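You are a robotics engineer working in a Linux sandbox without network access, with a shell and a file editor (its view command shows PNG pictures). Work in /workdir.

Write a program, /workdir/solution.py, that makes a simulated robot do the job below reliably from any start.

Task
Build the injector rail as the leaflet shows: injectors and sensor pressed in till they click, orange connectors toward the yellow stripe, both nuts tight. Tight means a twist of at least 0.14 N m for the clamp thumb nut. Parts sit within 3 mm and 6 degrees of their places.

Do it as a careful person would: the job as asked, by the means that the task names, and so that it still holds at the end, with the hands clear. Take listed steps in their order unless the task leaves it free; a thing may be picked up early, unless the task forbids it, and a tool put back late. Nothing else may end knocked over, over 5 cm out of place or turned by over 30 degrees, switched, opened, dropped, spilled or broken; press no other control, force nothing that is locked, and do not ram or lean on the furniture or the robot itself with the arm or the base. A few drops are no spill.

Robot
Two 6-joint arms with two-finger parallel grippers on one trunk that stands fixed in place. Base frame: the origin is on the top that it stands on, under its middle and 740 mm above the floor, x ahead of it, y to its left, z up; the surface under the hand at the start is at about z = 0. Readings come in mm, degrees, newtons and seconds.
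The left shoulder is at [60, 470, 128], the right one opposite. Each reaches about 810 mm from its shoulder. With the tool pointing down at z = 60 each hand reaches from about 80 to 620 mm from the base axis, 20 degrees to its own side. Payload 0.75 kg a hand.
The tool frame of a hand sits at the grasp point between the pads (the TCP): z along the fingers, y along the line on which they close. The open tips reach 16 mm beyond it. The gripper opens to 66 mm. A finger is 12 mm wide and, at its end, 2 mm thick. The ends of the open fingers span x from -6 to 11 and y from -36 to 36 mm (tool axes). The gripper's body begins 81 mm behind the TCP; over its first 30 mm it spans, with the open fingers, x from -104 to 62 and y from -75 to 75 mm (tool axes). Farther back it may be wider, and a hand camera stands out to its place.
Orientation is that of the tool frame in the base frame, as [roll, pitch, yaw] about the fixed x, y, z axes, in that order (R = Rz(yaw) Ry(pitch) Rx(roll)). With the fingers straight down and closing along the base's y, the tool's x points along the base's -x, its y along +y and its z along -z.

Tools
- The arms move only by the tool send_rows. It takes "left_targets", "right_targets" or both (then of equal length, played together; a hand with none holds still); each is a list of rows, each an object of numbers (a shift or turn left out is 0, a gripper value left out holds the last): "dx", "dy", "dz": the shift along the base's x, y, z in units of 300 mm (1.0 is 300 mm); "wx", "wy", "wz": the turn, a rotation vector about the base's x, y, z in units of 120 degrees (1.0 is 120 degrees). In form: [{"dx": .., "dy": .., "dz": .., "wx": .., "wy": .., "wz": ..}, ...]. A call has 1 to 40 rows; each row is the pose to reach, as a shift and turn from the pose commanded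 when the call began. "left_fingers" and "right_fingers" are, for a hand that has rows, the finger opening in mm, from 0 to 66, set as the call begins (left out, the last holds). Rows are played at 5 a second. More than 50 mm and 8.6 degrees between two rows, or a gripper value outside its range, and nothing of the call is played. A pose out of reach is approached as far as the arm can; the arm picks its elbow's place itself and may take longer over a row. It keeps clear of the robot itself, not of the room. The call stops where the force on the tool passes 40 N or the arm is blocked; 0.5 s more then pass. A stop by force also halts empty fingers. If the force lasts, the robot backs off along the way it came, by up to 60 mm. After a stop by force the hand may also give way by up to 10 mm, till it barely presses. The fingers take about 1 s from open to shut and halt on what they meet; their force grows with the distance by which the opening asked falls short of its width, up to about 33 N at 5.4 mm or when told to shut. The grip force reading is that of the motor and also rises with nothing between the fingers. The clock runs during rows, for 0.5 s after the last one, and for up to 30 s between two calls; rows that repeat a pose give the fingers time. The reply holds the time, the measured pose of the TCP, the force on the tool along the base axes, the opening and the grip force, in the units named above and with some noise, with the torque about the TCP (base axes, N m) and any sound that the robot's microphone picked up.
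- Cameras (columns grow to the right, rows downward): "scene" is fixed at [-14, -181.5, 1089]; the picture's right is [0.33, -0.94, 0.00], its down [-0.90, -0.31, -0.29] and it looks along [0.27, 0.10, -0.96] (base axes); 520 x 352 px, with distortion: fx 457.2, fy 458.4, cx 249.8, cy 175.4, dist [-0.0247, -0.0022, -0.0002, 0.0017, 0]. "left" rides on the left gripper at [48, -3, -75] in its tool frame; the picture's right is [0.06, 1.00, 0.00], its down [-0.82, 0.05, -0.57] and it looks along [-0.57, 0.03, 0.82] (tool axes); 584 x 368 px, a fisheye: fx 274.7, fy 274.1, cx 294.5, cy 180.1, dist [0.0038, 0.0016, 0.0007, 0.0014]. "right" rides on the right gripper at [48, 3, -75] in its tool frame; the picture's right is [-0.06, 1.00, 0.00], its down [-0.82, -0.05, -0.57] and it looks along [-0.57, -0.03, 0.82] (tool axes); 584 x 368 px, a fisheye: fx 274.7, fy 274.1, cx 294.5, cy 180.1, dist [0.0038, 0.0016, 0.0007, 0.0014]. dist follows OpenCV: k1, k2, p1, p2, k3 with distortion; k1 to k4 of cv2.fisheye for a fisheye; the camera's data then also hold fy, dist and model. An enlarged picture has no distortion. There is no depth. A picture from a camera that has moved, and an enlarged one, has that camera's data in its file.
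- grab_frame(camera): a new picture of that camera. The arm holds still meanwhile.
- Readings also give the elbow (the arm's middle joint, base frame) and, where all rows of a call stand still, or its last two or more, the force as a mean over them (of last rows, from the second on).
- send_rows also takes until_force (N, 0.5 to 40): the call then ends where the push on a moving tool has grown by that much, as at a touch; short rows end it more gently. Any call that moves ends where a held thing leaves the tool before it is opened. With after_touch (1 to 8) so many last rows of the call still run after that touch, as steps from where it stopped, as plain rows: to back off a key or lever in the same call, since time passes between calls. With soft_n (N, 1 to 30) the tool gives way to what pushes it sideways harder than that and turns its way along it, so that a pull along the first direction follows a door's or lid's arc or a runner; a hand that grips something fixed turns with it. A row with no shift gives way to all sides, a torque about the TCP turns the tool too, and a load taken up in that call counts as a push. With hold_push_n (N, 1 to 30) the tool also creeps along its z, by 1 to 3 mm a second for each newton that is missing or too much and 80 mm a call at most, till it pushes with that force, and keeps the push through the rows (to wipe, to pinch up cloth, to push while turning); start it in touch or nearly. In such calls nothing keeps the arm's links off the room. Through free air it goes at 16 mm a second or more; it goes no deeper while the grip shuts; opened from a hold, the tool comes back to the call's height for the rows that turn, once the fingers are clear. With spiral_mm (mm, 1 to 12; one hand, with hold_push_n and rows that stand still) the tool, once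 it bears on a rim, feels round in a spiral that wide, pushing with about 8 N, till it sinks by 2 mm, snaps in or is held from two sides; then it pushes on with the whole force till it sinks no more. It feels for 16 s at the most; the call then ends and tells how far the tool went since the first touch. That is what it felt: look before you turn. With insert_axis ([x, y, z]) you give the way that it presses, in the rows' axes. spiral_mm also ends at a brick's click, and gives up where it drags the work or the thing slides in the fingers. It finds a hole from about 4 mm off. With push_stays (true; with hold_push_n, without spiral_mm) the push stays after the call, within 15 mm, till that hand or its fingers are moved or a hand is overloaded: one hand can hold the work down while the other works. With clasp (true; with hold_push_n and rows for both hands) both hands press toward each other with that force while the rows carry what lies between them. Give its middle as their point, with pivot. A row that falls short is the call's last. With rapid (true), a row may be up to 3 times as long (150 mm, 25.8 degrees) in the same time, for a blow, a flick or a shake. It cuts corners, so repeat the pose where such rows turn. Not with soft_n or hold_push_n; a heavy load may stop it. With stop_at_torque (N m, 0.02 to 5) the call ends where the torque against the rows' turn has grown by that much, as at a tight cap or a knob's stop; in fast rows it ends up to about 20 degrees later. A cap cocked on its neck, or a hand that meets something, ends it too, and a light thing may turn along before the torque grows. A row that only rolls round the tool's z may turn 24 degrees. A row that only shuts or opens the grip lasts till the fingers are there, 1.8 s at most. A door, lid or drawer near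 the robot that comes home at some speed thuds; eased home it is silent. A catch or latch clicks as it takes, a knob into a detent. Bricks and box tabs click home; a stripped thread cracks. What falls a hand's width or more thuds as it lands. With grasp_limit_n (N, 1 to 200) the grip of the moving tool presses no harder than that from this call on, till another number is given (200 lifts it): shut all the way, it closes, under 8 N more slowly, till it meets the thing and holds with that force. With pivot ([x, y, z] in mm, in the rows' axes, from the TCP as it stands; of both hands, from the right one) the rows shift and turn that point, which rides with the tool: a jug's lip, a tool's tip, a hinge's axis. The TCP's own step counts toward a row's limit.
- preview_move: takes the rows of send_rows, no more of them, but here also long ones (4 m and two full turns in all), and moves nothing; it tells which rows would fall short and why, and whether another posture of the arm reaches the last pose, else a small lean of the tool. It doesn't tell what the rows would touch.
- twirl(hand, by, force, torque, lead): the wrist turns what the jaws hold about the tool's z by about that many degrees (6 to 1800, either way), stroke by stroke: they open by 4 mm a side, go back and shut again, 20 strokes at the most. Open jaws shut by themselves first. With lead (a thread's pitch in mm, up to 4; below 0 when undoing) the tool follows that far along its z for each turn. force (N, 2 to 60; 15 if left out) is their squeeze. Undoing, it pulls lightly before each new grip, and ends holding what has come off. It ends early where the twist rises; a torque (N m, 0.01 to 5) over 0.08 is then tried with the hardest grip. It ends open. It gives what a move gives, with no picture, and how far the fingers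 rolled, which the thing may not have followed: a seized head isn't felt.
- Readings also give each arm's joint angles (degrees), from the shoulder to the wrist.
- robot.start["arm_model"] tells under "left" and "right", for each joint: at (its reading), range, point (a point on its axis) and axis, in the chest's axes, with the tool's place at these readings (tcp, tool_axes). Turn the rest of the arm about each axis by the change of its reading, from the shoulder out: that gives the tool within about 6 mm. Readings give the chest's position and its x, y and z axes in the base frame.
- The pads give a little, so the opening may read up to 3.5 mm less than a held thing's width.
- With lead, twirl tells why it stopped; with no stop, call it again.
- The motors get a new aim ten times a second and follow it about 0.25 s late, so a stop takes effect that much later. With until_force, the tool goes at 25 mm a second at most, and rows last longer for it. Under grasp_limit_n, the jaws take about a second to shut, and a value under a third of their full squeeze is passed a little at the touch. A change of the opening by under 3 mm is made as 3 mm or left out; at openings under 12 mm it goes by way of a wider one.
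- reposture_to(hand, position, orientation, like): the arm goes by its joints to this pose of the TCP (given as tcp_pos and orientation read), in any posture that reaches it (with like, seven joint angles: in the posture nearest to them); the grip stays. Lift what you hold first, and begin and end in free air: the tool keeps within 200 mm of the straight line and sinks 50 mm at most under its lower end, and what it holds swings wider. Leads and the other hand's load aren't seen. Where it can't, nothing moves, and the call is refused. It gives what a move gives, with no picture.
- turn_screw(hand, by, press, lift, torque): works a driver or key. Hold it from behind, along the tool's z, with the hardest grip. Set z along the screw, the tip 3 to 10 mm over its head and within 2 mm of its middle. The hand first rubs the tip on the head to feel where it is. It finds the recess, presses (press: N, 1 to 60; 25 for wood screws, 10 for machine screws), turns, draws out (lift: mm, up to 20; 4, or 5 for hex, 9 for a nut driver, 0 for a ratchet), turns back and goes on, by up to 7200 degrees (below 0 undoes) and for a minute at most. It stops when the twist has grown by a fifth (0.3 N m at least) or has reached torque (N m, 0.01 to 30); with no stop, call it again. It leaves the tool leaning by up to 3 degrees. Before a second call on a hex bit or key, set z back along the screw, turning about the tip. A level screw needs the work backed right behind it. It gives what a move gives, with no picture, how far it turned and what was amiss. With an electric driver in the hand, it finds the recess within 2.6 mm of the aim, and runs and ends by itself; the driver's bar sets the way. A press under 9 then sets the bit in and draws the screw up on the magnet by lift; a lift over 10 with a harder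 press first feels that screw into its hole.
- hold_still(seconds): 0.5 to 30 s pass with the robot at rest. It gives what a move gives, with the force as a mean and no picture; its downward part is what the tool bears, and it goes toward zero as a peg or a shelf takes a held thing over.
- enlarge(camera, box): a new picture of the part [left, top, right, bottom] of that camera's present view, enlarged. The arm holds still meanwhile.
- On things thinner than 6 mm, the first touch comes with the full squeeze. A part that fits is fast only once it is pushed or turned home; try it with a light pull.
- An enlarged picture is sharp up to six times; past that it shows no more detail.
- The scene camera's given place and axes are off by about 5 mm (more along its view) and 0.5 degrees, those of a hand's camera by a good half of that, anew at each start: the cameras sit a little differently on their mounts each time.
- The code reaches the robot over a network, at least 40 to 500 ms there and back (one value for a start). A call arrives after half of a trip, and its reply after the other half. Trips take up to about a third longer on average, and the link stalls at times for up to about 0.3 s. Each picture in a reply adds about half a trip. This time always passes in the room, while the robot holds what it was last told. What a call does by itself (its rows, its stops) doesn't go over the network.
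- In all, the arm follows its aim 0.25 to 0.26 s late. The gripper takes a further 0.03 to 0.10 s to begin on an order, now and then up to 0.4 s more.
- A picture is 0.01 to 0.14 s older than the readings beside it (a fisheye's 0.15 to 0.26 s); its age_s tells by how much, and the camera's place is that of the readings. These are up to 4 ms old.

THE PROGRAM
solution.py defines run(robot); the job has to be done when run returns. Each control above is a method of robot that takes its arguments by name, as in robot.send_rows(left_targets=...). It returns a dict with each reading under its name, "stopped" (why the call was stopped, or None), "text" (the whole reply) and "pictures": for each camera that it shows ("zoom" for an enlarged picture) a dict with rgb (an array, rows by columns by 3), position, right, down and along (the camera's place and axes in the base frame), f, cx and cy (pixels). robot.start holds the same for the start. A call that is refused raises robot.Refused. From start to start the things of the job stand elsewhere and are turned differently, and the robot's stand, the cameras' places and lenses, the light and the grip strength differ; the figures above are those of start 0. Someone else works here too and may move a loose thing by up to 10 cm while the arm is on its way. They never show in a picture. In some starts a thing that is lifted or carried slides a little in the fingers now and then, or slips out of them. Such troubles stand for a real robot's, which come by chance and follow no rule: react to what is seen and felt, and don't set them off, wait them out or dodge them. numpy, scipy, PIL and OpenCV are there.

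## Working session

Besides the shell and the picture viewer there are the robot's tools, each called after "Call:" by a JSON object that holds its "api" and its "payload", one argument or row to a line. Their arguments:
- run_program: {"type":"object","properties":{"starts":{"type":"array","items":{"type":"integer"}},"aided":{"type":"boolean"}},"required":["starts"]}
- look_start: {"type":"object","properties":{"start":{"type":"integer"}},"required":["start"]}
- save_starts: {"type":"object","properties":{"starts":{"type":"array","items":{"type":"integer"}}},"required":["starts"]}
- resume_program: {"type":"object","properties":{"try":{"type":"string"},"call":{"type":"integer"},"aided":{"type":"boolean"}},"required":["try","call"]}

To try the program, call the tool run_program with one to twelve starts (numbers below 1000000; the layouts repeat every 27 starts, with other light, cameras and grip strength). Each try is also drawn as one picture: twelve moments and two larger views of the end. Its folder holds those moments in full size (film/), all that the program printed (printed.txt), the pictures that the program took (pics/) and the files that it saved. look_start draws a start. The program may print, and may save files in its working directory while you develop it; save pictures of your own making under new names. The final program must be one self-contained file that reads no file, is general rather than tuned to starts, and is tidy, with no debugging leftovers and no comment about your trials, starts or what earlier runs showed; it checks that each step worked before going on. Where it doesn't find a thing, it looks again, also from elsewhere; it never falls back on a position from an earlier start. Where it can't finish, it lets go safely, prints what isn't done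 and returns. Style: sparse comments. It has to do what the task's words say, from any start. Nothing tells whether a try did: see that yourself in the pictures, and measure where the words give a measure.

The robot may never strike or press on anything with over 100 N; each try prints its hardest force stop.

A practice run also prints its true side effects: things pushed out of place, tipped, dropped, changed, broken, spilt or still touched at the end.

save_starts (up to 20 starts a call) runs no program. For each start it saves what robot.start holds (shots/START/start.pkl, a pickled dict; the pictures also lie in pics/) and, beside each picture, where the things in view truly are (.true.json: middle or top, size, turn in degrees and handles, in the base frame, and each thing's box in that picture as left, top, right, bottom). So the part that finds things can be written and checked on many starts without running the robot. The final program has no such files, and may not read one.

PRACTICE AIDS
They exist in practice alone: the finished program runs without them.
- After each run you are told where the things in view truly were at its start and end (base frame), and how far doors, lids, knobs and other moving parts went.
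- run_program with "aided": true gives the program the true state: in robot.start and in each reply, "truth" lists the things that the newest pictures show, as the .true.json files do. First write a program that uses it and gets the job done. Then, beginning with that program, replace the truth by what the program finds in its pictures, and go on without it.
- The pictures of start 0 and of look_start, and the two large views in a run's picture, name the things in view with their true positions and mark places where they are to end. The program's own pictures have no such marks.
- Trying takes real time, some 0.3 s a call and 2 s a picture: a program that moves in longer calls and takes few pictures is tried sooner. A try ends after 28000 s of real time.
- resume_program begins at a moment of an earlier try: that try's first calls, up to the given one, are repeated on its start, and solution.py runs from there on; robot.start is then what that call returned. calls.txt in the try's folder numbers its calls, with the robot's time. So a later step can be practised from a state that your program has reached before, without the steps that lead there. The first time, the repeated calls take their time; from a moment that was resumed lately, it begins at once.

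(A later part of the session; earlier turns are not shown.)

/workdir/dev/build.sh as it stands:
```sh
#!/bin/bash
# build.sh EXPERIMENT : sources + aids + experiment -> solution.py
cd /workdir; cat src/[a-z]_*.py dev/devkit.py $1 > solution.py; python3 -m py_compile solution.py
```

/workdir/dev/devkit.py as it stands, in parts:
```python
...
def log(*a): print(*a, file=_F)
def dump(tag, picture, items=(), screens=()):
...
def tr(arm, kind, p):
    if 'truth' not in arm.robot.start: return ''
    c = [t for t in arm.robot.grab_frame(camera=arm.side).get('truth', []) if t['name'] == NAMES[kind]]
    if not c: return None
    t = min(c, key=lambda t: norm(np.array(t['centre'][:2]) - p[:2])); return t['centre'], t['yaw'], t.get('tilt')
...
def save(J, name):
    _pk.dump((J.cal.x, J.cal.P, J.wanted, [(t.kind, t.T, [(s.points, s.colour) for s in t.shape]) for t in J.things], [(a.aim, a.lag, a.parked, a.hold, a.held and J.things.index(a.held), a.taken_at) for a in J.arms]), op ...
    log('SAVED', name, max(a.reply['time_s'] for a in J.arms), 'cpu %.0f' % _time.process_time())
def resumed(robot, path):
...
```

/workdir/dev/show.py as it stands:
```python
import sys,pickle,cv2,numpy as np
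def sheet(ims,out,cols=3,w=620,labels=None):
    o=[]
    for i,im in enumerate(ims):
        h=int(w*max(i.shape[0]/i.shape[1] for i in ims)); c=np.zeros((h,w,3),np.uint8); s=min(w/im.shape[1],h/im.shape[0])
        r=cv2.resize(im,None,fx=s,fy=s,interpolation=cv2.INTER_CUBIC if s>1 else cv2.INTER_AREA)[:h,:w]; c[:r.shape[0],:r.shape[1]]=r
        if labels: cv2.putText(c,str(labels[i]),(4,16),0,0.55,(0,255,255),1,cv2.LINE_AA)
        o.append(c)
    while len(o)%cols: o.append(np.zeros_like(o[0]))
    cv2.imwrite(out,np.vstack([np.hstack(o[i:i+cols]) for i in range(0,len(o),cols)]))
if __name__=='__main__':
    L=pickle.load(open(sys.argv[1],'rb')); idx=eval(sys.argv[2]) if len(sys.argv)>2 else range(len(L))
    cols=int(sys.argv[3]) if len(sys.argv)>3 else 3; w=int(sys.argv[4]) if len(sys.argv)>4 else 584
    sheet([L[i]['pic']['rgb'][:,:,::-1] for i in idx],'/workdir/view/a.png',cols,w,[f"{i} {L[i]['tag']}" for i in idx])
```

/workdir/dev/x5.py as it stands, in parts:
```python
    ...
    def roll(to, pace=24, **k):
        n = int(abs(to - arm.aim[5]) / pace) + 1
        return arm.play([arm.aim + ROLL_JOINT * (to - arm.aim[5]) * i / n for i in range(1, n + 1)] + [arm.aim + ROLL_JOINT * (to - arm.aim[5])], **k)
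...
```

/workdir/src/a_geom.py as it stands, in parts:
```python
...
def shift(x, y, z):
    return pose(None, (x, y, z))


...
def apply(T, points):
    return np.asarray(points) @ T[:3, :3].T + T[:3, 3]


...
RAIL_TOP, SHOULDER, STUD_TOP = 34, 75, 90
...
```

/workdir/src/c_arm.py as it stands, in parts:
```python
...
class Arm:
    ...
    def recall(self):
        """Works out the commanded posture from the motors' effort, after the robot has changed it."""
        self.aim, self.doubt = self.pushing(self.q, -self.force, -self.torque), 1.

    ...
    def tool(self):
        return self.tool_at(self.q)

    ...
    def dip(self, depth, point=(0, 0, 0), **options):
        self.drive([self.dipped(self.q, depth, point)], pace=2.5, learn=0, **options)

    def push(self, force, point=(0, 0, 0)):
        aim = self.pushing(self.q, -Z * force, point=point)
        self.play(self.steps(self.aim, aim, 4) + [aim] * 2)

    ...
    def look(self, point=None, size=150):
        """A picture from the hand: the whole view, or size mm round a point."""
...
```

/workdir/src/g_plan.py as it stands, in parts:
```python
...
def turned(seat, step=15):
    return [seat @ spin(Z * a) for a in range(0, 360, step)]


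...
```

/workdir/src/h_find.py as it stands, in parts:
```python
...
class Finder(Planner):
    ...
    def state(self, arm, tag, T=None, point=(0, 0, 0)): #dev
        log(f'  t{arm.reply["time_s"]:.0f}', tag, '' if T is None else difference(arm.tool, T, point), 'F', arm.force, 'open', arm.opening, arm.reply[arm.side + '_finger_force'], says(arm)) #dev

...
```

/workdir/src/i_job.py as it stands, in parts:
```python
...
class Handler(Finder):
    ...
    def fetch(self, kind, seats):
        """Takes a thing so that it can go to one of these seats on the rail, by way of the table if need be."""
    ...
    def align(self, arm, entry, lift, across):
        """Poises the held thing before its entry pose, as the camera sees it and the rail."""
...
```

```bash
cd /workdir; sed -n 341,460p runs/041_start15/out.txt | cut -c1-200; tail -30 runs/041_start15/calls.txt | cut -c1-250
```

```text
===== sensor
plan sensor direct right 0.3 [  89.84 -228.     10.39] [ 93.91  20.82 114.54 -11.21  81.53 -12.94] [ 0.23 -0.57 -0.79] -> [ 283.52 -161.55   34.03] [  33.67    2.24  137.66   84.42   41.08 -125.15] [ 
     flat ['0.72'] propped 0.84 [ 0.07 -0.1  -1.23  3.62 -4.31  0.01]
  #149 sensor 0.84 210 [ 0.11 -2.12 -1.24  3.6  -4.32  0.1 ] brass 0.8 blue 0.8 black 1.0
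     flat ['0.81'] propped 0.81 [-0.07  0.03  0.5  -0.4  -0.16  0.02]
  #150 sensor 0.81 267 [ 0.26 -0.3   0.29 -0.2  -0.08  0.12] brass 0.8 blue 0.7 black 0.9
  t794 at [ 0.32  0.2   0.38 -0.1   0.06 -0.11] F [ 1.1 -1.1  0. ] open 31.5 0.0 
  t796 gripped [ 0.32  0.5   0.48 -0.1   0.06 -0.11] F [-0.2 -2.8 -0.8] open 19.8 19.4 
     firm 0.69 slid 0.70 [ 0.09  0.   -0.16 -0.    0.15  0.  ]
  #151 hold 0.69 233 [-0.01  0.01  0.12 -0.01 -0.   -0.  ] brass 0.7 blue 0.5 black 0.9
     firm 0.63 slid 0.73 [-0.12  0.   -0.04  0.    1.49 -0.  ]
  #152 hold 0.73 236 [ 0.    0.04  0.11 -1.49  0.01  0.  ] brass 0.6 blue 0.6 black 1.0
  #153 rail 0.91 217 [-0.16 -0.95  0.09 -0.05  0.01 -0.21] brass 0.7 red 1.0 orange 0.5 lit 1.0 yellow 1.0
  t807 align [-0.79  0.28  9.52 -1.79  0.72  0.09] F [ 2.  -0.2 -2.9] open 19.8 19.8 
  #154 rail 0.86 181 [-0.2  -0.5   0.01 -0.01 -0.01  0.  ] brass 0.2 red 0.9 orange 0.5 lit 1.0 yellow 1.0 black 1.0
  t810 align [ 0.04  0.16  0.43 -0.06  0.25  0.39] F [-2.9  0.  -0.6] open 19.8 19.3 
  t813 lower 1.4  F [-1.   1.5 -0.7] open 19.8 19.2 
  t815 lower -2.1  F [-4.9 -1.9  2.3] open 19.8 19.7 
  t815 dipped [-0.05  0.63 -8.12 -0.17  1.33  0.36] F [-4.9 -1.9  2.3] open 19.8 19.7 
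  t816 down [-0.48  0.85 -7.88  0.1   0.13  0.15] F [-2.1  0.8 -2.9] open 19.8 19.0 
STOOD ([280.0, -158.0, 44.0], -83.0, 0)
  #155 rail 0.73 477 [-0.08  0.19  1.53 -0.   -0.16  0.01] brass 0.9 red 1.0 orange 0.7 lit 0.2 yellow 0.9 black 0.2
  #156 rail 0.72 475 [ 0.06 -0.2   1.13 -0.06 -0.19  0.01] brass 0.9 red 1.0 orange 0.8 lit 0.2 yellow 0.9 black 0.2
  #157 set sensor 0.74 233 [-0.2  -0.25 -0.63  0.91  0.02  0.  ] brass 0.6 blue 1.0 black 0.6
   stands [128.15  -0.17  22.89] [0.02 0.   1.  ] 179.97633471859834
  t832 gripped [ 0.31  0.    0.1   0.04 -0.11  0.2 ] F [1.7 3.4 0.5] open 10.6 33.0 
  t834 push 8 [-0.1 -0.3 -0.1  0.   0.   0. ] F [1.4 3.  5.1] open 10.6 33.0 
  t835 push 14 [-0.2 -0.4 -0.2 -0.1  0.  -0. ] F [0.7 1.4 9.7] open 10.6 33.0 
  t836 push 20 [-0.2 -0.6 -0.4 -0.1  0.  -0. ] F [ 0.7  1.3 14.9] open 10.6 33.6 
  t838 push 25 [-0.3  -0.09 -1.6  -0.2   0.   -0.  ] F [ 2.1  3.1 22.4] open 10.6 32.9 heard: snap
  #158 rail 0.74 461 [-0.09 -0.18  1.17 -0.07 -0.14  0.07] brass 0.9 red 1.0 orange 0.8 lit 0.4 yellow 0.9 black 0.2
  #159 set sensor 0.80 232 [ 0.01 -0.81 -0.18  0.53  0.18  0.  ] brass 0.5 blue 1.0 black 0.8
PRESSED  snap [128.53  -0.08  21.34] [0.01 0.   1.  ] 179.99831630982638 ([280.0, -158.0, 43.0], -84.0, 0) ([280.0, -43.0, 45.0], -90.0, 0)
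SAVED sensor 842.7 cpu 46
===== clamp bar
plan bar direct right 0.0 [ 239.12 -243.32    4.  ] [  52.92    2.07  131.67    0.04   46.32 -122.17] [ 0. -0. -1.] -> [284.67 -33.47  90.05] [ 63.16  28.16  72.73   0.11  79.16 153.31] [ 0.  0. -1.]
  #160 bar 0.94 208 [-0.15  0.36  0.03 -0.01 -0.12  0.06] lit 0.9 steel 1.0
  #161 bar 0.95 216 [-0.   -0.03  0.13  0.   -0.01  0.04] lit 0.9 steel 1.0
  t855 at [ 0.6   0.52  0.3  -0.08 -0.13  0.07] F [-0.2 -1.4 -1.3] open 32.7 0.1 
  t857 gripped [ 0.7   0.72  0.5  -0.07 -0.03 -0.03] F [-0.6 -0.9 -0.5] open 21.7 12.5 
     firm 0.92 slid 0.95 [-0.65  0.    0.46 -0.   -0.01  0.  ]
  #162 hold 0.92 222 [-0.43  0.04 -0.2  -0.   -0.02 -0.  ] lit 0.8 steel 1.0
     firm 0.79 slid 0.79 [-0.07 -0.   -0.32 -0.    0.27 -0.02]
  #163 hold 0.79 222 [-0.   -0.15 -0.01  0.01 -0.    0.04] lit 0.7 steel 0.9
  #164 rail 0.70 173 [-0.33 -0.13  0.05  0.02 -0.07  0.02] brass 0.4 blue 0.6 red 1.0 orange 0.9 yellow 1.0 black 0.6
  #165 rail 0.71 131 [-0.    0.01 -0.08  0.    0.01  0.01] brass 0.5 blue 0.5 red 1.0 orange 0.8 black 0.8
     firm 0.75 slid 0.75 [ 0.02 -0.    0.09  0.    0.02  0.02]
  #166 hold 0.75 222 [ 0.    0.02 -0.08  0.01  0.   -0.02] lit 0.9 steel 0.6
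  t878 poised [ 0.28 -0.15 -0.05 -0.13  0.1  -0.13] F [-1.9 -1.8 -1.7] open 21.7 12.7 
  t881 lower -0.8  F [ 1.2  3.7 -0.8] open 21.7 12.6 
  t883 down [  0.56  -1.   -13.58  -0.71   0.35  -0.13] F [3.4 7.3 1.5] open 21.7 12.6 
  #167 set bar 0.80 201 [ 0.79 -0.36 -0.3   0.14  0.01 -0.01] lit 0.6 steel 0.9
BAR ([281.0, -31.0, 79.0], 90.0, 0)
SAVED clampbar 888.4 cpu 48
===== thumb nut 1
plan nut relay right 3.0 [ 467.81 -375.25    8.  ] [  2.05  24.22 101.9   27.81  60.1   67.9 ] [-0.06  0.4  -0.91] -> [145.   0.   0.] [75.23 47.89 58.55 11.79 94.64 28.59] [-0.29 -0.29 -0.91]
     flat ['0.61'] propped 0.99 [-1.01 -1.15 -2.69 -6.58  7.3  -0.76]
  #168 nut 0.99 141 [-1.04 -0.93 -0.77 -6.57  7.29 -0.76] brass 1.0 lit 1.0
  replan [-1.6  -1.44 -0.78 -6.57  7.29 -0.76]
plan nut relay right 0.0 [ 177.49 -149.11    8.  ] [ 70.49  10.42 119.79   0.07  49.85  94.7 ] [ 0. -0. -1.] -> [145.   0.   0.] [80.3  31.9  84.4   0.11 63.75 79.82] [ 0.  0. -1.]
     flat ['0.78'] propped 0.89 [ 0.64 -0.44 -1.86  1.41  0.21 -0.03]
  #169 nut 0.89 139 [ 0.8  -1.77 -1.8   1.49  0.18 -0.03] brass 0.8 lit 1.0
     flat ['0.89'] propped 0.89 [-0.05 -0.03  0.1  -1.25  0.15  0.  ]
  #170 nut 0.89 196 [-0.03  0.32 -0.03 -0.24  0.1   0.  ] brass 0.8 lit 1.0
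  t916 at [ 0.79  0.68  0.15  0.06  0.16 -0.02] F [ 0.5  2.4 -1. ] open 32.7 0.1 
  t919 gripped [ 0.99  1.08  0.35  0.15  0.11 -0.02] F [ 0.2  0.8 -0.2] open 19.8 9.3 
     firm 0.87 slid 0.90 [-0.46 -0.   -0.75  0.   -1.68  0.  ]
  #171 hold 0.87 139 [ 0.52 -0.25  0.57 -0.01 -0.02 -0.  ] brass 0.8 lit 0.9
  t927 laid [ 0.52 -0.67  0.21 -0.07 -0.09 -0.1 ] F [-0.4 -4.4 -1.4] open 19.8 9.3 
     flat ['0.34'] propped 0.46 [-0.19 -0.18 -1.46 -0.54 -0.62  0.  ]
  #173 nut 0.46 63 [-1.06  0.3   0.12 -0.54 -0.62  0.  ] brass 0.4 lit 0.6
  #174 nut 0.06 68 [ 1.51 -1.41  0.   -0.   -0.    0.  ] brass 0.1 lit 0.0
  #175 nut 0.03 81 [ 0.41 -0.55  0.    0.    0.   -0.  ] brass 0.0 lit 0.0
     flat ['0.53'] propped 0.67 [-1.06  0.45 -2.73  0.4   0.86  0.  ]
  #177 nut 0.67 70 [-1.59  2.13  0.13  0.4   0.86  0.  ] brass 0.6 lit 0.8
FOUND nut [145.03  -0.31   8.13] [ 0.01 -0.01  1.  ]
plan nut direct left 0.0 [145.03  -0.31   8.13] [-79.26  32.27  83.64   0.73  67.63 -11.72] [-0.01  0.01 -1.  ] -> [285.68  60.52  90.05] [-61.02  23.97  79.38   1.58  79.63  28.62] [ 0.  0. -1.]
     flat ['0.96'] propped 0.95 [ 0.1  -0.16 -0.43  0.17 -0.33 -0.  ]
  #178 nut 0.96 142 [-0.76  0.07 -0.21  0.04 -0.02 -0.  ] brass 0.9 lit 1.0
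     flat ['0.93'] propped 0.94 [ 0.05 -0.12 -0.27 -0.11 -0.16  0.  ]
  #179 nut 0.93 196 [ 0.47  0.61 -0.42 -0.01 -0.09  0.  ] brass 0.9 lit 1.0
  t963 at [-0.39  1.01 -0.37  0.18  0.17 -0.41] F [-0.8  4.9 -2.2] open 32.7 0.2 
  t965 gripped [-0.88  0.41  0.37  0.01  0.31 -0.39] F [-0.6  4.3  0.4] open 21.3 9.9 
     firm 0.77 slid 0.69 [-2.6  -0.    3.23 -0.   -2.32 -0.  ]
  #180 hold 0.77 182 [ 0.21 -0.53 -0.37 -0.   -0.    0.  ] brass 0.7 lit 1.0
     firm 0.79 slid 0.78 [-0.02  0.   -0.09 -0.   -0.49 -0.  ]
  #181 hold 0.79 183 [-0.   -0.04  0.07  0.   -0.   -0.  ] brass 0.7 lit 1.0
  #182 rail 0.71 440 [-0.15 -0.81  0.09  0.11  0.22  0.16] brass 0.6 red 0.5 orange 0.4 steel 0.8 lit 0.9 yellow 1.0
  t973 align [-0.02  1.48 11.1   0.41 -0.04 -0.38] F [-2.1  5.  -3.3] open 21.3 9.6 
  #183 rail 0.74 402 [-0.49 -0.07 -0.    0.12  0.32 -0.  ] brass 0.5 red 0.9 orange 0.4 steel 0.7 lit 0.9 yellow 1.0
  t986 align [ 0.33 -0.33  0.23  0.09 -0.64 -0.23] F [ 0.3  0.5 -0.5] open 21.3 9.1 
  t989 lower 2.2  F [ 0.6  0.1 -1.1] open 19.8 8.7 
  t991 lower 2.4  F [-4.5  8.1  2.9] open 19.8 9.0 
  t992 lower 2.4  F [-3.6  7.3  3.6] open 19.8 8.8 
  t992 down [ 0.44 -0.67 -0.58  0.27 -0.52 -0.22] F [-3.6  7.3  3.6] open 19.8 8.8 
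  STOP stopped in row 13 (left hand): the held thing left the tool; the commanded pose is now the measured one [0.4 0.  0.6] [-0.01, -0.06, 0.02]
TROUBLE Trouble('the left arm was stopped: stopped in row 13 (left hand): the held thing left the tool; the commanded pose is now the measured one')
  #185 nut 0.13 78 [-1.6   4.43 -0.   -0.    0.    0.  ] brass 0.2 lit 0.0
  #187 nut 0.15 61 [-3.42 -2.02  0.01  0.    0.    0.  ] brass 0.1 lit 0.2
  #189 nut 0.16 53 [ 5.46  2.91 -0.    0.   -0.    0.  ] brass 0.3 lit 0.0
  #191 nut 0.17 66 [ 1.16  1.94 -0.    0.   -0.   -0.  ] brass 0.3 lit 0.0
TROUBLE Trouble('there is no way to carry the nut')
     flat ['0.65'] propped 0.83 [ 0.16 -1.07 -3.07  0.06 -0.14  0.  ]
  #195 nut 0.83 74 [ 0.19  0.63  0.02  0.05 -0.15  0.  ] brass 0.7 lit 1.0
FOUND nut [ 467.8  -375.74    8.02] [-0. -0.  1.]
plan nut relay right 3.0 [ 467.8  -375.74    8.02] [  1.95  24.01 102.26  28.02  59.66  68.09] [-0.05  0.4  -0.91] -> [145.   0.   0.] [77.34 50.16 54.22  6.96 98.7  16.55] [-0.2  -0.35 -0.91]
     flat ['0.61'] propped 0.99 [ 0.21 -1.39 -3.03 -8.3  -2.84 -0.27]
  #196 nut 0.99 141 [-0.78 -0.25 -0.8  -8.3  -2.84 -0.27] brass 1.0 lit 1.0
     flat ['0.77'] propped 0.93 [ 0.11 -0.75 -2.64  0.88  2.15  0.02]
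  #197 nut 0.93 153 [ 0.73 -0.6  -0.16  0.94  2.13  0.02] brass 1.0 lit 0.9
  t1052 at [-0.    0.28  0.32 -0.04 -0.17 -0.07] F [ 2.1 -0.1 -0.7] open 33.1 0.1 
  t1054 gripped [-0.41 -0.12  0.62 -0.15 -0.08 -0.14] F [-2.1 -1.1 -0.5] open 21.3 8.5 
     firm 0.87 slid 0.87 [-2.16  0.    1.9   0.    0.31  0.  ]
  #198 hold 0.87 156 [ 0.23 -1.36 -1.56  0.01  0.    0.  ] brass 1.0 lit 0.7
  t1073 laid [ 0.5   0.65  0.59  0.06 -0.11  0.02] F [2.1 9.6 0.8] open 21.3 8.4 
     flat ['0.36'] propped 0.49 [ -0.06  -2.01   2.52 -14.01  -0.66  -0.08]
  #200 nut 0.49 79 [  1.31  -4.57   2.48 -14.01  -0.67  -0.08] brass 0.3 lit 0.9
  #201 nut 0.10 76 [ 0.41 -3.66 -0.   -0.   -0.    0.  ] brass 0.1 lit 0.0
     flat ['0.88'] propped 0.88 [ 0.05 -0.13  0.18 -1.46 -0.57 -0.  ]
  #203 nut 0.88 75 [ 0.25 -0.61  0.01 -0.03 -0.03  0.  ] brass 0.8 lit 0.9
683 1103.1 s send_rows
684 1104.5 s send_rows
685 1105.9 s send_rows
686 1107.2 s send_rows
687 1108.6 s send_rows
688 1110.0 s send_rows
689 1111.3 s send_rows
690 1113.9 s send_rows
691 1115.7 s send_rows
692 1115.7 s enlarge
693 1121.6 s send_rows
694 1121.7 s enlarge
695 1122.0 s enlarge
696 1123.8 s send_rows
697 1125.2 s send_rows
698 1126.6 s send_rows
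699 1127.9 s send_rows
700 1129.3 s send_rows
701 1130.7 s send_rows
702 1132.0 s send_rows
703 1133.4 s send_rows
704 1133.5 s enlarge
705 1135.7 s send_rows
706 1136.7 s send_rows
707 1138.4 s send_rows
708 1144.1 s send_rows
709 1146.2 s send_rows
710 1147.6 s send_rows
711 1149.5 s send_rows
712 1150.5 s send_rows
```

View /workdir/runs/041_start15/film.png

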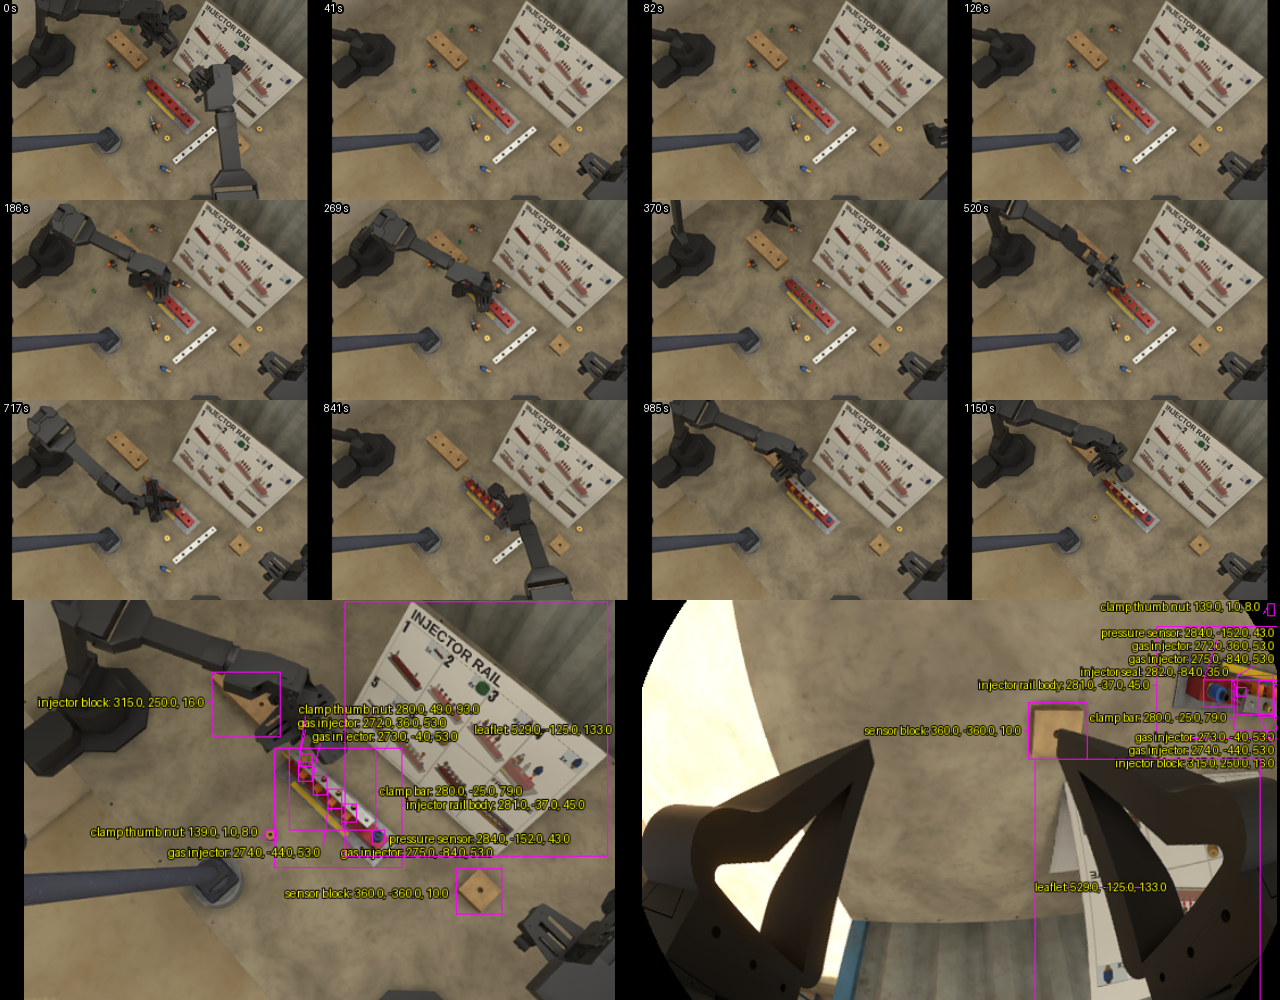

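```bash
cd /workdir/dev; python3 sh.py last "180 181 183 184 205 207 209 210" 4 320; sed -n 590,625p ../runs/041_start15/calls.txt | cut -c1-100 | tr '\n' ';'; cat sh.py; grep -n "def .*nut\|def screw" -A32 ../old/src_a/*job*.py | head -90
```

```text
590 945.6 s send_rows;591 952.0 s send_rows;592 952.1 s enlarge;593 953.7 s send_rows;594 953.7 s enlarge;595 956.0 s send_rows;596 957.3 s send_rows;597 958.7 s send_rows;598 960.0 s send_rows;599 961.4 s send_rows;600 962.8 s send_rows;601 965.4 s send_rows;602 967.1 s send_rows;603 967.2 s enlarge;604 972.8 s send_rows;605 972.9 s enlarge;606 973.2 s enlarge;607 975.1 s send_rows;608 976.5 s send_rows;609 978.1 s send_rows;610 979.4 s send_rows;611 980.8 s send_rows;612 982.2 s send_rows;613 983.5 s send_rows;614 984.9 s send_rows;615 986.3 s send_rows;616 986.3 s enlarge;617 989.2 s send_rows;618 991.2 s send_rows;619 992.4 s send_rows;620 993.9 s send_rows;621 997.4 s send_rows;622 998.4 s send_rows;623 1000.1 s send_rows;624 1001.7 s send_rows;625 1003.5 s send_rows;import sys,glob,cv2,os
from show import sheet
run=sys.argv[1]; run=sorted(glob.glob('/workdir/runs/*'))[-1] if run=='last' else sorted(glob.glob(f'/workdir/runs/*{run}*'))[-1]
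fs=sorted(glob.glob(run+'/dbg/*.jpg')); a=sys.argv[2]
if a[0].isdigit() or a[0] in '[r-':
    idx=list(eval(a)); fs=[f for i in idx for f in fs if int(os.path.basename(f).split('_')[0])==(i if i>0 else len(fs)+1+i)]
else: fs=[f for f in fs if a in os.path.basename(f)]
cols=int(sys.argv[3]) if len(sys.argv)>3 else 4; w=int(sys.argv[4]) if len(sys.argv)>4 else 400
sheet([cv2.imread(f) for f in fs],'/workdir/view/a.png',cols,w,[os.path.basename(f)[:-4] for f in fs]); print(run,len(fs))Traceback (most recent call last):
  File "/workdir/dev/sh.py", line 6, in <module>
    idx=list(eval(a)); fs=[f for i in idx for f in fs if int(os.path.basename(f).split('_')[0])==(i if i>0 else len(fs)+1+i)]
             ~~~~^^^
  File "<string>", line 1
    180 181 183 184 205 207 209 210
        ^^^
SyntaxError: invalid syntax
```

View /workdir/view/a.png

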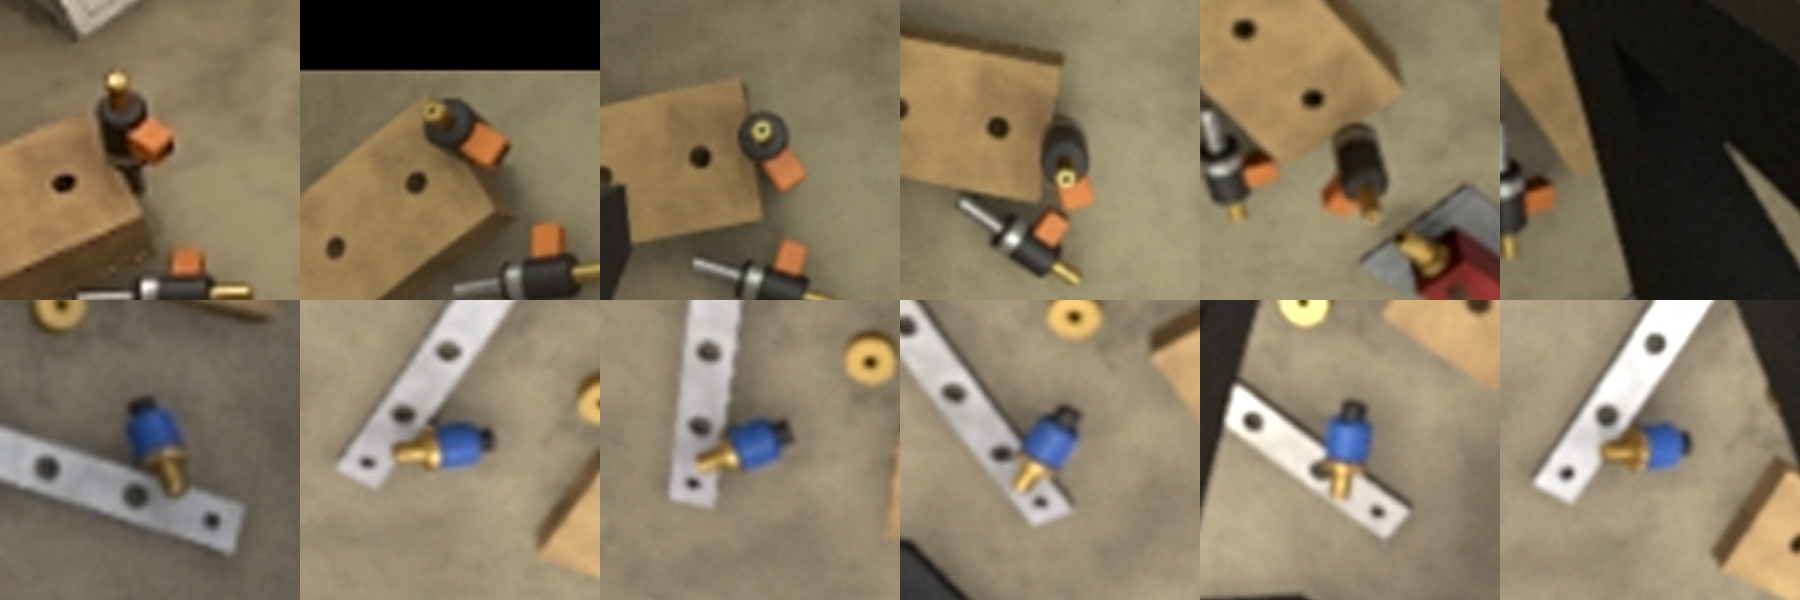

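```bash
cd /workdir/dev; python3 sh.py last "[179,180,181,183,184,205,207,210]" 4 350; ls ../old/src_a ../runs/041_start15/pics | head -20; grep -n "def .*nut\|def screw" -A32 ../old/src_a/*.py | head -90
```

```text
/workdir/runs/041_start15 8
../old/src_a:
a_geom.py
b_vision.py
c_arm.py
d_room.py
e_detect.py
e_zcalib.py
f_move.py
g_plan.py
h_find.py
i_job.py

../runs/041_start15/pics:
000_left.json
000_left.png
000_right.json
000_right.png
000_scene.json
000_scene.png
004_scene.json
```

View /workdir/view/a.png

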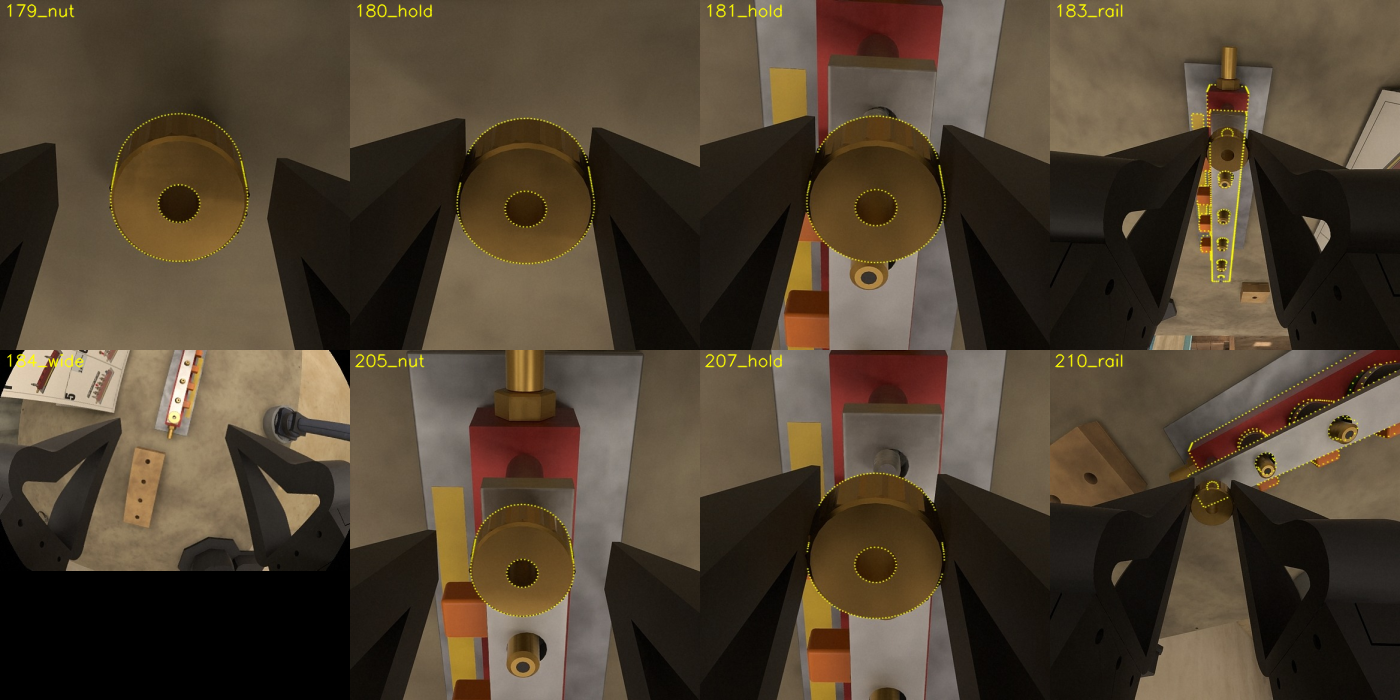

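```bash
cd /workdir; grep -n " 888.4 s" runs/041_start15/calls.txt; ls dev/; grep -ln "nut" dev/x*.py; sed -n 1,80p dev/x6.py | cut -c1-200
```

```text
559:559 888.4 s send_rows
560:560 888.4 s enlarge
__pycache__
build.sh
c1.py
d1.py
devkit.py
ex.py
fingpics.pkl
fits.pkl
kin.py
lay.py
lib.py
m1.py
p.sh
raw.py
s.py
sh.py
shape.py
sheet.py
show.py
t1.py
t10.py
t11.py
t12.py
t13.py
t14.py
t15.py
t2.py
t3.py
t4.py
t5.py
t6.py
t7.py
t8.py
t9.py
vis.py
x0.py
x1.py
x2.py
x3.py
x4.py
x5.py
x6.py
x7.py
dev/x0.py
dev/x4.py
dev/x5.py
def run(robot):
    J = Job(robot); out = []
    def keep(tag, p, r=None):
        out.append(dict(tag=tag, data=p.data, pose=p.pose, given=p.given)); dump(tag, p)
    for c in ('left', 'right'): keep('start', Picture(robot.start['pictures'][c]))
    for a in J.arms: J.park(a)
    r = robot.grab_frame(camera='scene'); keep('scene', Picture(r['pictures']['scene'])); truth = [robot.start['truth'], r['truth']]
    for a in J.arms:
        J.calibrate(a)
        for x, y in ((110, 110), (290, 110), (460, 130), (460, 380), (280, 380), (100, 330)):
            ok = J.overlook(a, np.array([x, y * a.sign, 0.]), 400, 300)
            log(x, y, ok, a.q, a.tool[:3, 3])
            keep('wide', a.look()); truth.append(robot.grab_frame(camera=a.side)['truth'])
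    _pk.dump(dict(pictures=out, truth=truth, rail=J.rail.T), open('survey.pkl', 'wb'))
```

```bash
cd /workdir; cat dev/x5.py | cut -c1-220; cat > dev/x8.py <<'E'
def run(robot):
    J = resumed(robot, '/workdir/runs/041_start15/clampbar.pkl')
    try:
        x = -94
        arm, thing, seat = J.fetch('nut', turned(shift(x, 0, STUD_TOP)))
        rail = J.align(arm, seat, 3, .4)
        save(J, 'aligned'); _pk.dump((rail, seat), open('rs.pkl', 'wb'))
        def st(tag):
            J.state(arm, tag, rail @ seat @ inv(arm.hold), arm.hold[:3, 3])
            log('     ', arm.q, tr(arm, 'nut', (rail @ seat)[:3, 3]), tr(arm, 'rail', thing.middle), (inv(rail) @ arm.tool @ arm.hold)[:3, 3], arm.hold[:3, 3])
            dump(tag, arm.look(apply(arm.tool, (0, 0, 15)), 70))
        st('aligned')
        for k in range(5):
            arm.dip(1.5, arm.hold[:3, 3], relax=False); st('dip')
        arm.push(2); st('push')
        for k in range(8):
            arm.roll(arm.q[5] - 22, 15); st('roll')
    except Exception:
        import traceback; log(traceback.format_exc())
E
dev/build.sh dev/x8.py
```

```text
def run(robot):
    J = resumed(robot, '/workdir/runs/037_start15/snug.pkl')
    arm = J.arms[1]; nut = arm.held; rail = J.rail.T; p = apply(rail, (94, 0, 0))
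    log(arm.q, arm.hold)
    T0 = arm.tool
    def st(tag):
        log(tag, 't%.0f' % arm.reply['time_s'], difference(arm.tool, T0)[:5], '%.1f %.1f' % (arm.q[5], arm.aim[5] - arm.q[5]), arm.force, arm.reply['right_ft_torque'], arm.opening, arm.reply['right_finger_force'], tr(arm
    def roll(to, pace=24, **k):
        n = int(abs(to - arm.aim[5]) / pace) + 1
        return arm.play([arm.aim + ROLL_JOINT * (to - arm.aim[5]) * i / n for i in range(1, n + 1)] + [arm.aim + ROLL_JOINT * (to - arm.aim[5])], **k)
    arm.recall()
    arm.grip(31, rows=3); roll(-135); st('back')
    rail = J.sight_rail(arm, (94, 0, 90))
    f = J.measure(arm, nut, rail @ shift(94, 0, 83), 3, (2, 2, 2, .5, .5, .1))
    T = pose(downward(heading(arm.tool[:3, 0]) + 180), f.T[:3, 3] + Z * 19)
    arm.settle(T, across=.4); J.state(arm, 'centred', T); T0 = arm.tool
    arm.grip(0, 200, 5); st('grip')
    for k in range(60):
        roll(arm.aim[5] + 5); st('step')
        if arm.aim[5] > 160: break
```

Call:
{"api": "resume_program", "payload": {
  "try": "041_start15",
  "call": 560,
  "aided": true
}}

```text
start 15: the program ran to its end; ended at 1026 s after 119 calls; force stops 0; side effects: ir nut0 is still touched; picture: runs/042_start15/film.png
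truly, at the start (base frame, mm): injector rail body middle [280.0, -42.0, 45.0], turned -90.0 degrees; injector seal middle [89.0, 207.0, 6.0], turned 158.0 degrees; injector seal middle [400.0, 319.0, 6.0], turned 29.0 degrees; injector seal middle [194.0, 39.0, 6.0], turned 57.0 degrees; injector seal middle [379.0, 84.0, 6.0], turned -118.0 degrees; clamp bar middle [236.0, -240.0, 4.0], turned -5.0 degrees; gas injector middle [221.0, 241.0, 10.0], turned 170.0 degrees; gas injector middle [375.0, -25.0, 10.0], turned -164.0 degrees; gas injector middle [476.0, 249.0, 10.0], turned -163.0 degrees; gas injector middle [177.0, -76.0, 10.0], turned -24.0 degrees; clamp thumb nut middle [466.0, -371.0, 8.0], turned 101.0 degrees; clamp thumb nut middle [174.0, -148.0, 8.0], turned -41.0 degrees; pressure sensor middle [87.0, -228.0, 11.0], turned 112.0 degrees; injector block middle [315.0, 250.0, 16.0], turned -90.0 degrees; leaflet middle [529.0, -125.0, 133.0], turned -88.0 degrees; sensor block middle [360.0, -360.0, 10.0], turned -90.0 degrees
truly, at the end (base frame, mm): injector rail body middle [280.0, -43.0, 45.0], turned -90.0 degrees; injector seal middle [280.0, -90.0, 35.0], turned 136.0 degrees; clamp bar middle [281.0, -31.0, 79.0], turned 90.0 degrees; gas injector middle [273.0, -10.0, 53.0], turned -90.0 degrees; gas injector middle [273.0, -90.0, 53.0], turned -88.0 degrees; gas injector middle [273.0, 30.0, 53.0], turned -89.0 degrees; gas injector middle [273.0, -50.0, 53.0], turned -88.0 degrees; clamp thumb nut middle [282.0, 62.0, 98.0], turned -88.0 degrees; clamp thumb nut middle [174.0, -148.0, 8.0], turned -41.0 degrees; pressure sensor middle [280.0, -158.0, 43.0], turned -84.0 degrees; injector block middle [315.0, 250.0, 16.0],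 turned -90.0 degrees; sensor block middle [360.0, -360.0, 10.0], turned -90.0 degrees; leaflet middle [529.0, -125.0, 133.0], turned -88.0 degrees
```

```bash
cd /workdir; tail -60 runs/042_start15/out.txt | cut -c1-200; cd dev; python3 sh.py last "range(-14,0)" 7 260
```

```text
  t914 at [ 0.83 -0.15  0.8   0.13 -0.07  0.02] F [-0.6  0.1  0.8] open 32.3 0.1 
  t916 gripped [ 0.92 -0.35  0.8   0.12 -0.16 -0.02] F [ 0.7  0.5 -0.6] open 19.8 9.1 
     firm 0.83 slid 0.84 [-0.94  0.   -0.59  0.   -5.4   0.  ]
  #4 hold 0.83 135 [-0.1  -0.61 -0.75  0.01 -0.   -0.  ] lit 0.7 brass 0.9
  t934 laid [ 0.15 -0.38 -0.09 -0.32 -0.01 -0.03] F [-1.5 -9.3 -1.7] open 19.8 8.9 
     flat ['0.31'] propped 0.46 [  1.49  -0.32   2.68   0.17 -13.26  -0.02]
  #6 nut 0.46 79 [  0.78  -3.28   2.61   0.17 -13.26  -0.02] lit 0.9 brass 0.3
  #7 nut 0.09 77 [ 2.06 -2.87 -0.    0.    0.   -0.  ] lit 0.0 brass 0.1
  #8 nut 0.03 82 [ 3.7  -4.51  0.01 -0.01 -0.    0.  ] lit 0.0 brass 0.0
     flat ['0.50'] propped 0.72 [-1.01  0.51 -3.07  0.52  0.78  0.  ]
  #10 nut 0.72 70 [-1.01  0.67  0.12  0.52  0.79  0.  ] lit 0.8 brass 0.7
FOUND nut [146.43  -0.64   8.12] [ 0.01 -0.01  1.  ]
plan nut direct left 0.0 [146.43  -0.64   8.12] [-79.14  32.44  83.34   0.84  67.86 156.73] [-0.01  0.01 -1.  ] -> [285.68  60.52  90.05] [-61.02  23.97  79.38   1.58  79.63  -1.38] [ 0.  0. -1.]
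     flat ['0.95'] propped 0.93 [-0.08  0.17 -0.59 -0.46 -0.86  0.  ]
  #11 nut 0.95 139 [-2.1   0.18 -0.29 -0.03 -0.09 -0.  ] lit 1.0 brass 0.9
     flat ['0.96'] propped 0.94 [ 0.    0.11 -0.24 -0.02 -0.73 -0.  ]
  #12 nut 0.96 193 [ 0.83  0.45 -0.56 -0.09 -0.22  0.  ] lit 1.0 brass 0.9
  t971 at [ 0.08 -0.95  0.7  -0.36  0.22 -0.22] F [ 0.7 -0.3 -2. ] open 32.7 0.1 
  t974 gripped [-0.69 -1.45  0.66 -0.61  0.4  -0.3 ] F [ 1.  -4.2 -0.2] open 19.8 9.2 
     firm 0.51 slid 0.61 [0.12 0.   0.88 0.   2.43 0.  ]
  #13 hold 0.61 129 [ 0.05 -0.1  -0.88 -2.02 -1.34  0.03] lit 0.4 brass 0.7
     firm 0.65 slid 0.67 [-0.01  0.    0.11  0.   -1.1  -0.  ]
  #14 hold 0.65 131 [-0.05  0.08  0.07  0.    0.   -0.  ] lit 0.5 brass 0.8
  #15 rail 0.62 107 [ 0.79 -2.31  0.62 -0.02  0.01 -0.17] red 0.7 steel 0.5 lit 0.5 brass 0.5 yellow 0.9 orange 0.3
  t986 align [-0.89  2.55  8.32  0.35  0.41  0.05] F [ 0.4 -0.3 -1.4] open 19.8 9.3 
  #16 rail 0.71 116 [-0.18 -0.23  0.77 -0.04  0.18 -0.02] red 0.6 steel 1.0 lit 0.5 brass 0.6 yellow 0.9 orange 0.0
  t996 align [ 0.39 -0.35 -0.68  0.1  -0.43 -0.15] F [ 1.6 -0.9 -1. ] open 19.8 9.6 
  #17 rail 0.66 115 [-0.38 -0.37  0.96 -0.06  0.19 -0.04] red 0.7 steel 0.9 lit 0.0 brass 0.4 yellow 0.9 orange 0.0
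  t1002 align [ 0.27  0.08 -0.49  0.64 -0.14 -0.05] F [-0.2  0.2 -1.4] open 19.8 9.0 
SAVED aligned 1002.1 cpu 9
  t1002 aligned [ 0.37 -0.12  2.51  0.32 -0.31 -0.05] F [-0.2  0.2 -1.4] open 19.8 9.0 
      [-61.19  22.68  80.5    1.83  77.85  -1.08] ([281.0, 62.0, 102.0], 97.0, 1) ([280.0, -43.0, 45.0], -90.0, 0) [-93.88   0.37  92.51] [-0.29  0.   20.94]
  t1005 dip [ 0.1  -0.05  0.76  0.53 -0.09 -0.16] F [-4.7  8.1 -1.4] open 19.8 8.6 
      [-61.17  22.94  80.42   1.72  77.96  -0.93] ([281.0, 62.0, 100.0], 97.0, 1) ([280.0, -43.0, 45.0], -90.0, 0) [-93.95   0.1   90.76] [-0.29  0.   20.94]
  t1006 dip [ 0.2  -0.   -0.57  0.67 -0.12 -0.16] F [-3.   5.7 -1.3] open 19.8 9.1 
      [-61.2   23.08  80.46   1.83  77.89  -0.99] ([281.0, 62.0, 99.0], 97.0, 1) ([280.0, -43.0, 45.0], -90.0, 0) [-94.     0.21  89.43] [-0.29  0.   20.94]
  t1008 dip [-0.16 -0.16 -1.8   0.79  0.06 -0.16] F [-5.1  8.4 -0.1] open 19.8 8.9 
      [-61.2   23.28  80.38   1.72  77.97  -0.96] ([280.0, 62.0, 98.0], 97.0, 0) ([280.0, -43.0, 45.0], -90.0, 0) [-93.84  -0.15  88.2 ] [-0.29  0.   20.94]
  t1009 dip [-0.06 -0.16 -1.8   0.79  0.06 -0.16] F [-2.5  4.2  4.2] open 19.8 9.8 
      [-61.19  23.29  80.36   1.72  77.97  -0.95] ([281.0, 62.0, 98.0], 97.0, 0) ([280.0, -43.0, 45.0], -90.0, 0) [-93.84  -0.05  88.2 ] [-0.29  0.   20.94]
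  t1011 dip [-0.06 -0.26 -1.8   0.79  0.06 -0.16] F [-2.   3.4  4.7] open 19.8 9.3 
      [-61.2   23.3   80.34   1.72  77.98  -0.96] ([281.0, 62.0, 98.0], 97.0, 0) ([280.0, -43.0, 45.0], -90.0, 0) [-93.74  -0.05  88.2 ] [-0.29  0.   20.94]
  t1013 push [ 0.02 -0.43 -1.31  0.88  0.11 -0.16] F [-1.2  2.9 -2.2] open 19.8 9.0 
      [-61.2   23.39  80.1    1.72  78.23  -0.95] ([281.0, 61.0, 98.0], 97.0, 0) ([280.0, -43.0, 45.0], -90.0, 0) [-93.57   0.03  88.69] [-0.29  0.   20.94]
  t1014 roll [-0.01 -0.42 -1.44  0.67  0.66 21.73] F [-3.6  5.5 -2.5] open 19.8 9.2 
      [-61.24  23.46  80.01   1.78  78.34 -22.91] ([281.0, 62.0, 98.0], 119.0, 0) ([280.0, -43.0, 45.0], -90.0, 0) [-93.58   0.    88.56] [-0.29  0.   20.94]
  t1016 roll [-0.4  -0.31 -1.24  0.4   1.31 43.53] F [-1.6  3.3 -2.4] open 19.8 9.1 
      [-61.25  23.48  79.95   1.68  78.47 -44.71] ([280.0, 62.0, 99.0], 140.0, 1) ([280.0, -43.0, 45.0], -90.0, 0) [-93.69  -0.39  88.75] [-0.29  0.   20.94]
  t1018 roll [-0.05 -0.66 -1.11 -0.14  1.9  65.65] F [ 1.3 -1.1  0.4] open 19.8 9.6 
      [-61.22  23.44  79.99   1.65  78.28 -66.8 ] ([281.0, 61.0, 99.0], 163.0, 1) ([280.0, -43.0, 45.0], -90.0, 0) [-93.34  -0.04  88.89] [-0.29  0.   20.94]
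  t1019 roll [ 0.27 -1.13 -0.76 -0.78  2.5  87.44] F [ 3.  -5.2  1.6] open 19.8 9.5 
      [-61.23  23.37  80.04   1.68  78.05 -88.62] ([281.0, 61.0, 99.0], -176.0, 2) ([280.0, -43.0, 45.0], -90.0, 0) [-92.88   0.29  89.24] [-0.29  0.   20.94]
  t1021 roll [ -0.23  -0.82  -1.08  -1.05   3.16 109.32] F [ 1.1 -2.1 -0.6] open 19.8 8.8 
      [ -61.23   23.37   80.1     1.6    78.07 -110.5 ] ([280.0, 61.0, 98.0], -154.0, 2) ([280.0, -43.0, 45.0], -90.0, 0) [-93.17  -0.22  88.92] [-0.29  0.   20.94]
  t1023 roll [ -0.34  -1.    -1.06  -1.45   3.87 131.4 ] F [ 0.8 -3.1  0.7] open 19.8 10.0 
      [ -61.21   23.37   80.09    1.52   78.03 -132.55] ([280.0, 61.0, 98.0], -132.0, 2) ([280.0, -43.0, 45.0], -90.0, 0) [-93.    -0.32  88.94] [-0.29  0.   20.94]
  t1024 roll [ -0.24  -1.21  -1.25  -1.9    4.58 153.37] F [ 3.8 -6.1  1.9] open 19.8 9.6 
      [ -61.19   23.37   80.12    1.49   77.92 -154.5 ] ([280.0, 61.0, 98.0], -110.0, 2) ([280.0, -43.0, 45.0], -90.0, 0) [-92.79  -0.22  88.75] [-0.29  0.   20.94]
  t1026 roll [  1.14  -0.74  -1.59  -1.84   5.62 174.47] F [ 2.3 -4.9  1.6] open 19.8 9.1 
      [ -60.8    23.37   80.19    1.04   77.75 -175.12] ([282.0, 62.0, 98.0], -88.0, 3) ([280.0, -43.0, 45.0], -90.0, 0) [-93.28   1.16  88.41] [-0.29  0.   20.94]
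/workdir/runs/042_start15 14
```

View /workdir/view/a.png

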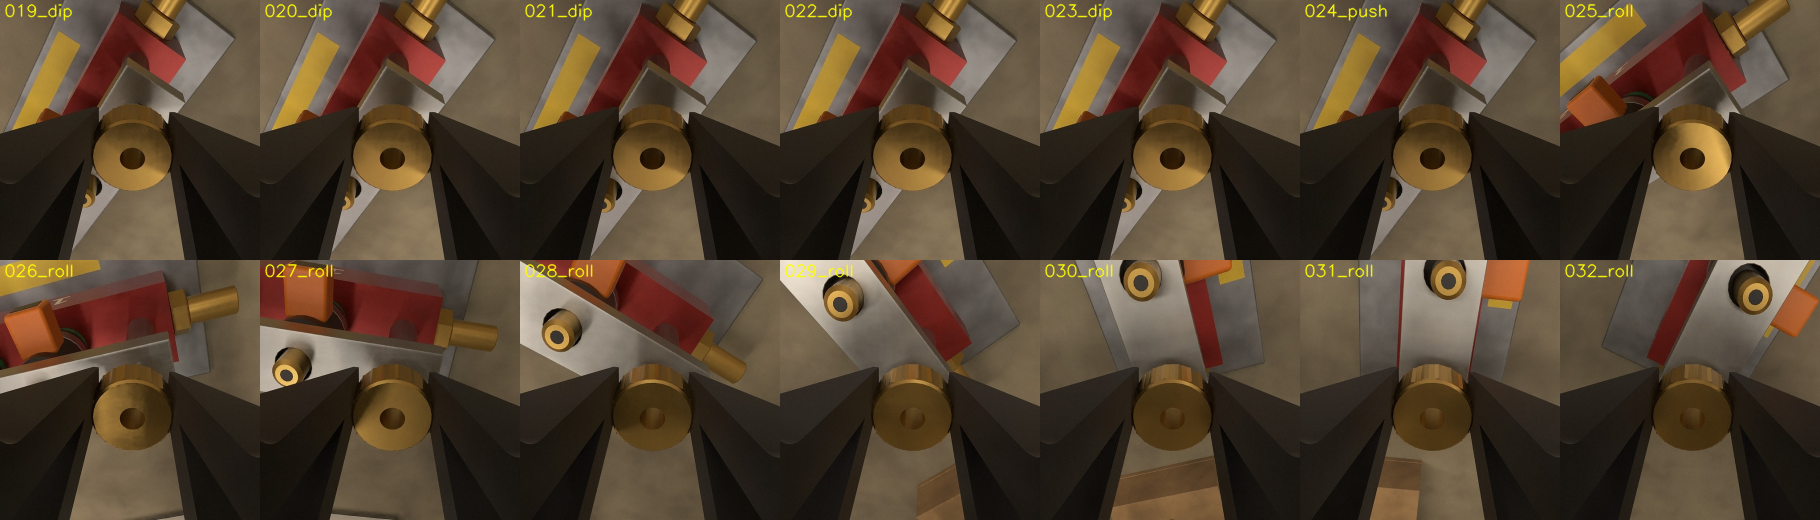

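```bash
cd /workdir; cat > dev/x8.py <<'E'
def run(robot):
    J = resumed(robot, '/workdir/runs/041_start15/clampbar.pkl')
    try:
        arm = J.arms[0]; arm.recall(); p = apply(J.rail.T, (-94, 0, 90))
        def st(tag):
            log(tag, arm.q, arm.tool[:3, 3], arm.force, arm.opening, tr(arm, 'nut', p), tr(arm, 'rail', p))
            dump(tag, arm.look(apply(arm.tool, (0, 0, 15)), 70))
        st('now')
        for k in range(9):
            arm.roll(arm.q[5] - 22, 15); st('roll')
    except Exception:
        import traceback; log(traceback.format_exc())
E
dev/build.sh dev/x8.py
```

```text
(no output)
```

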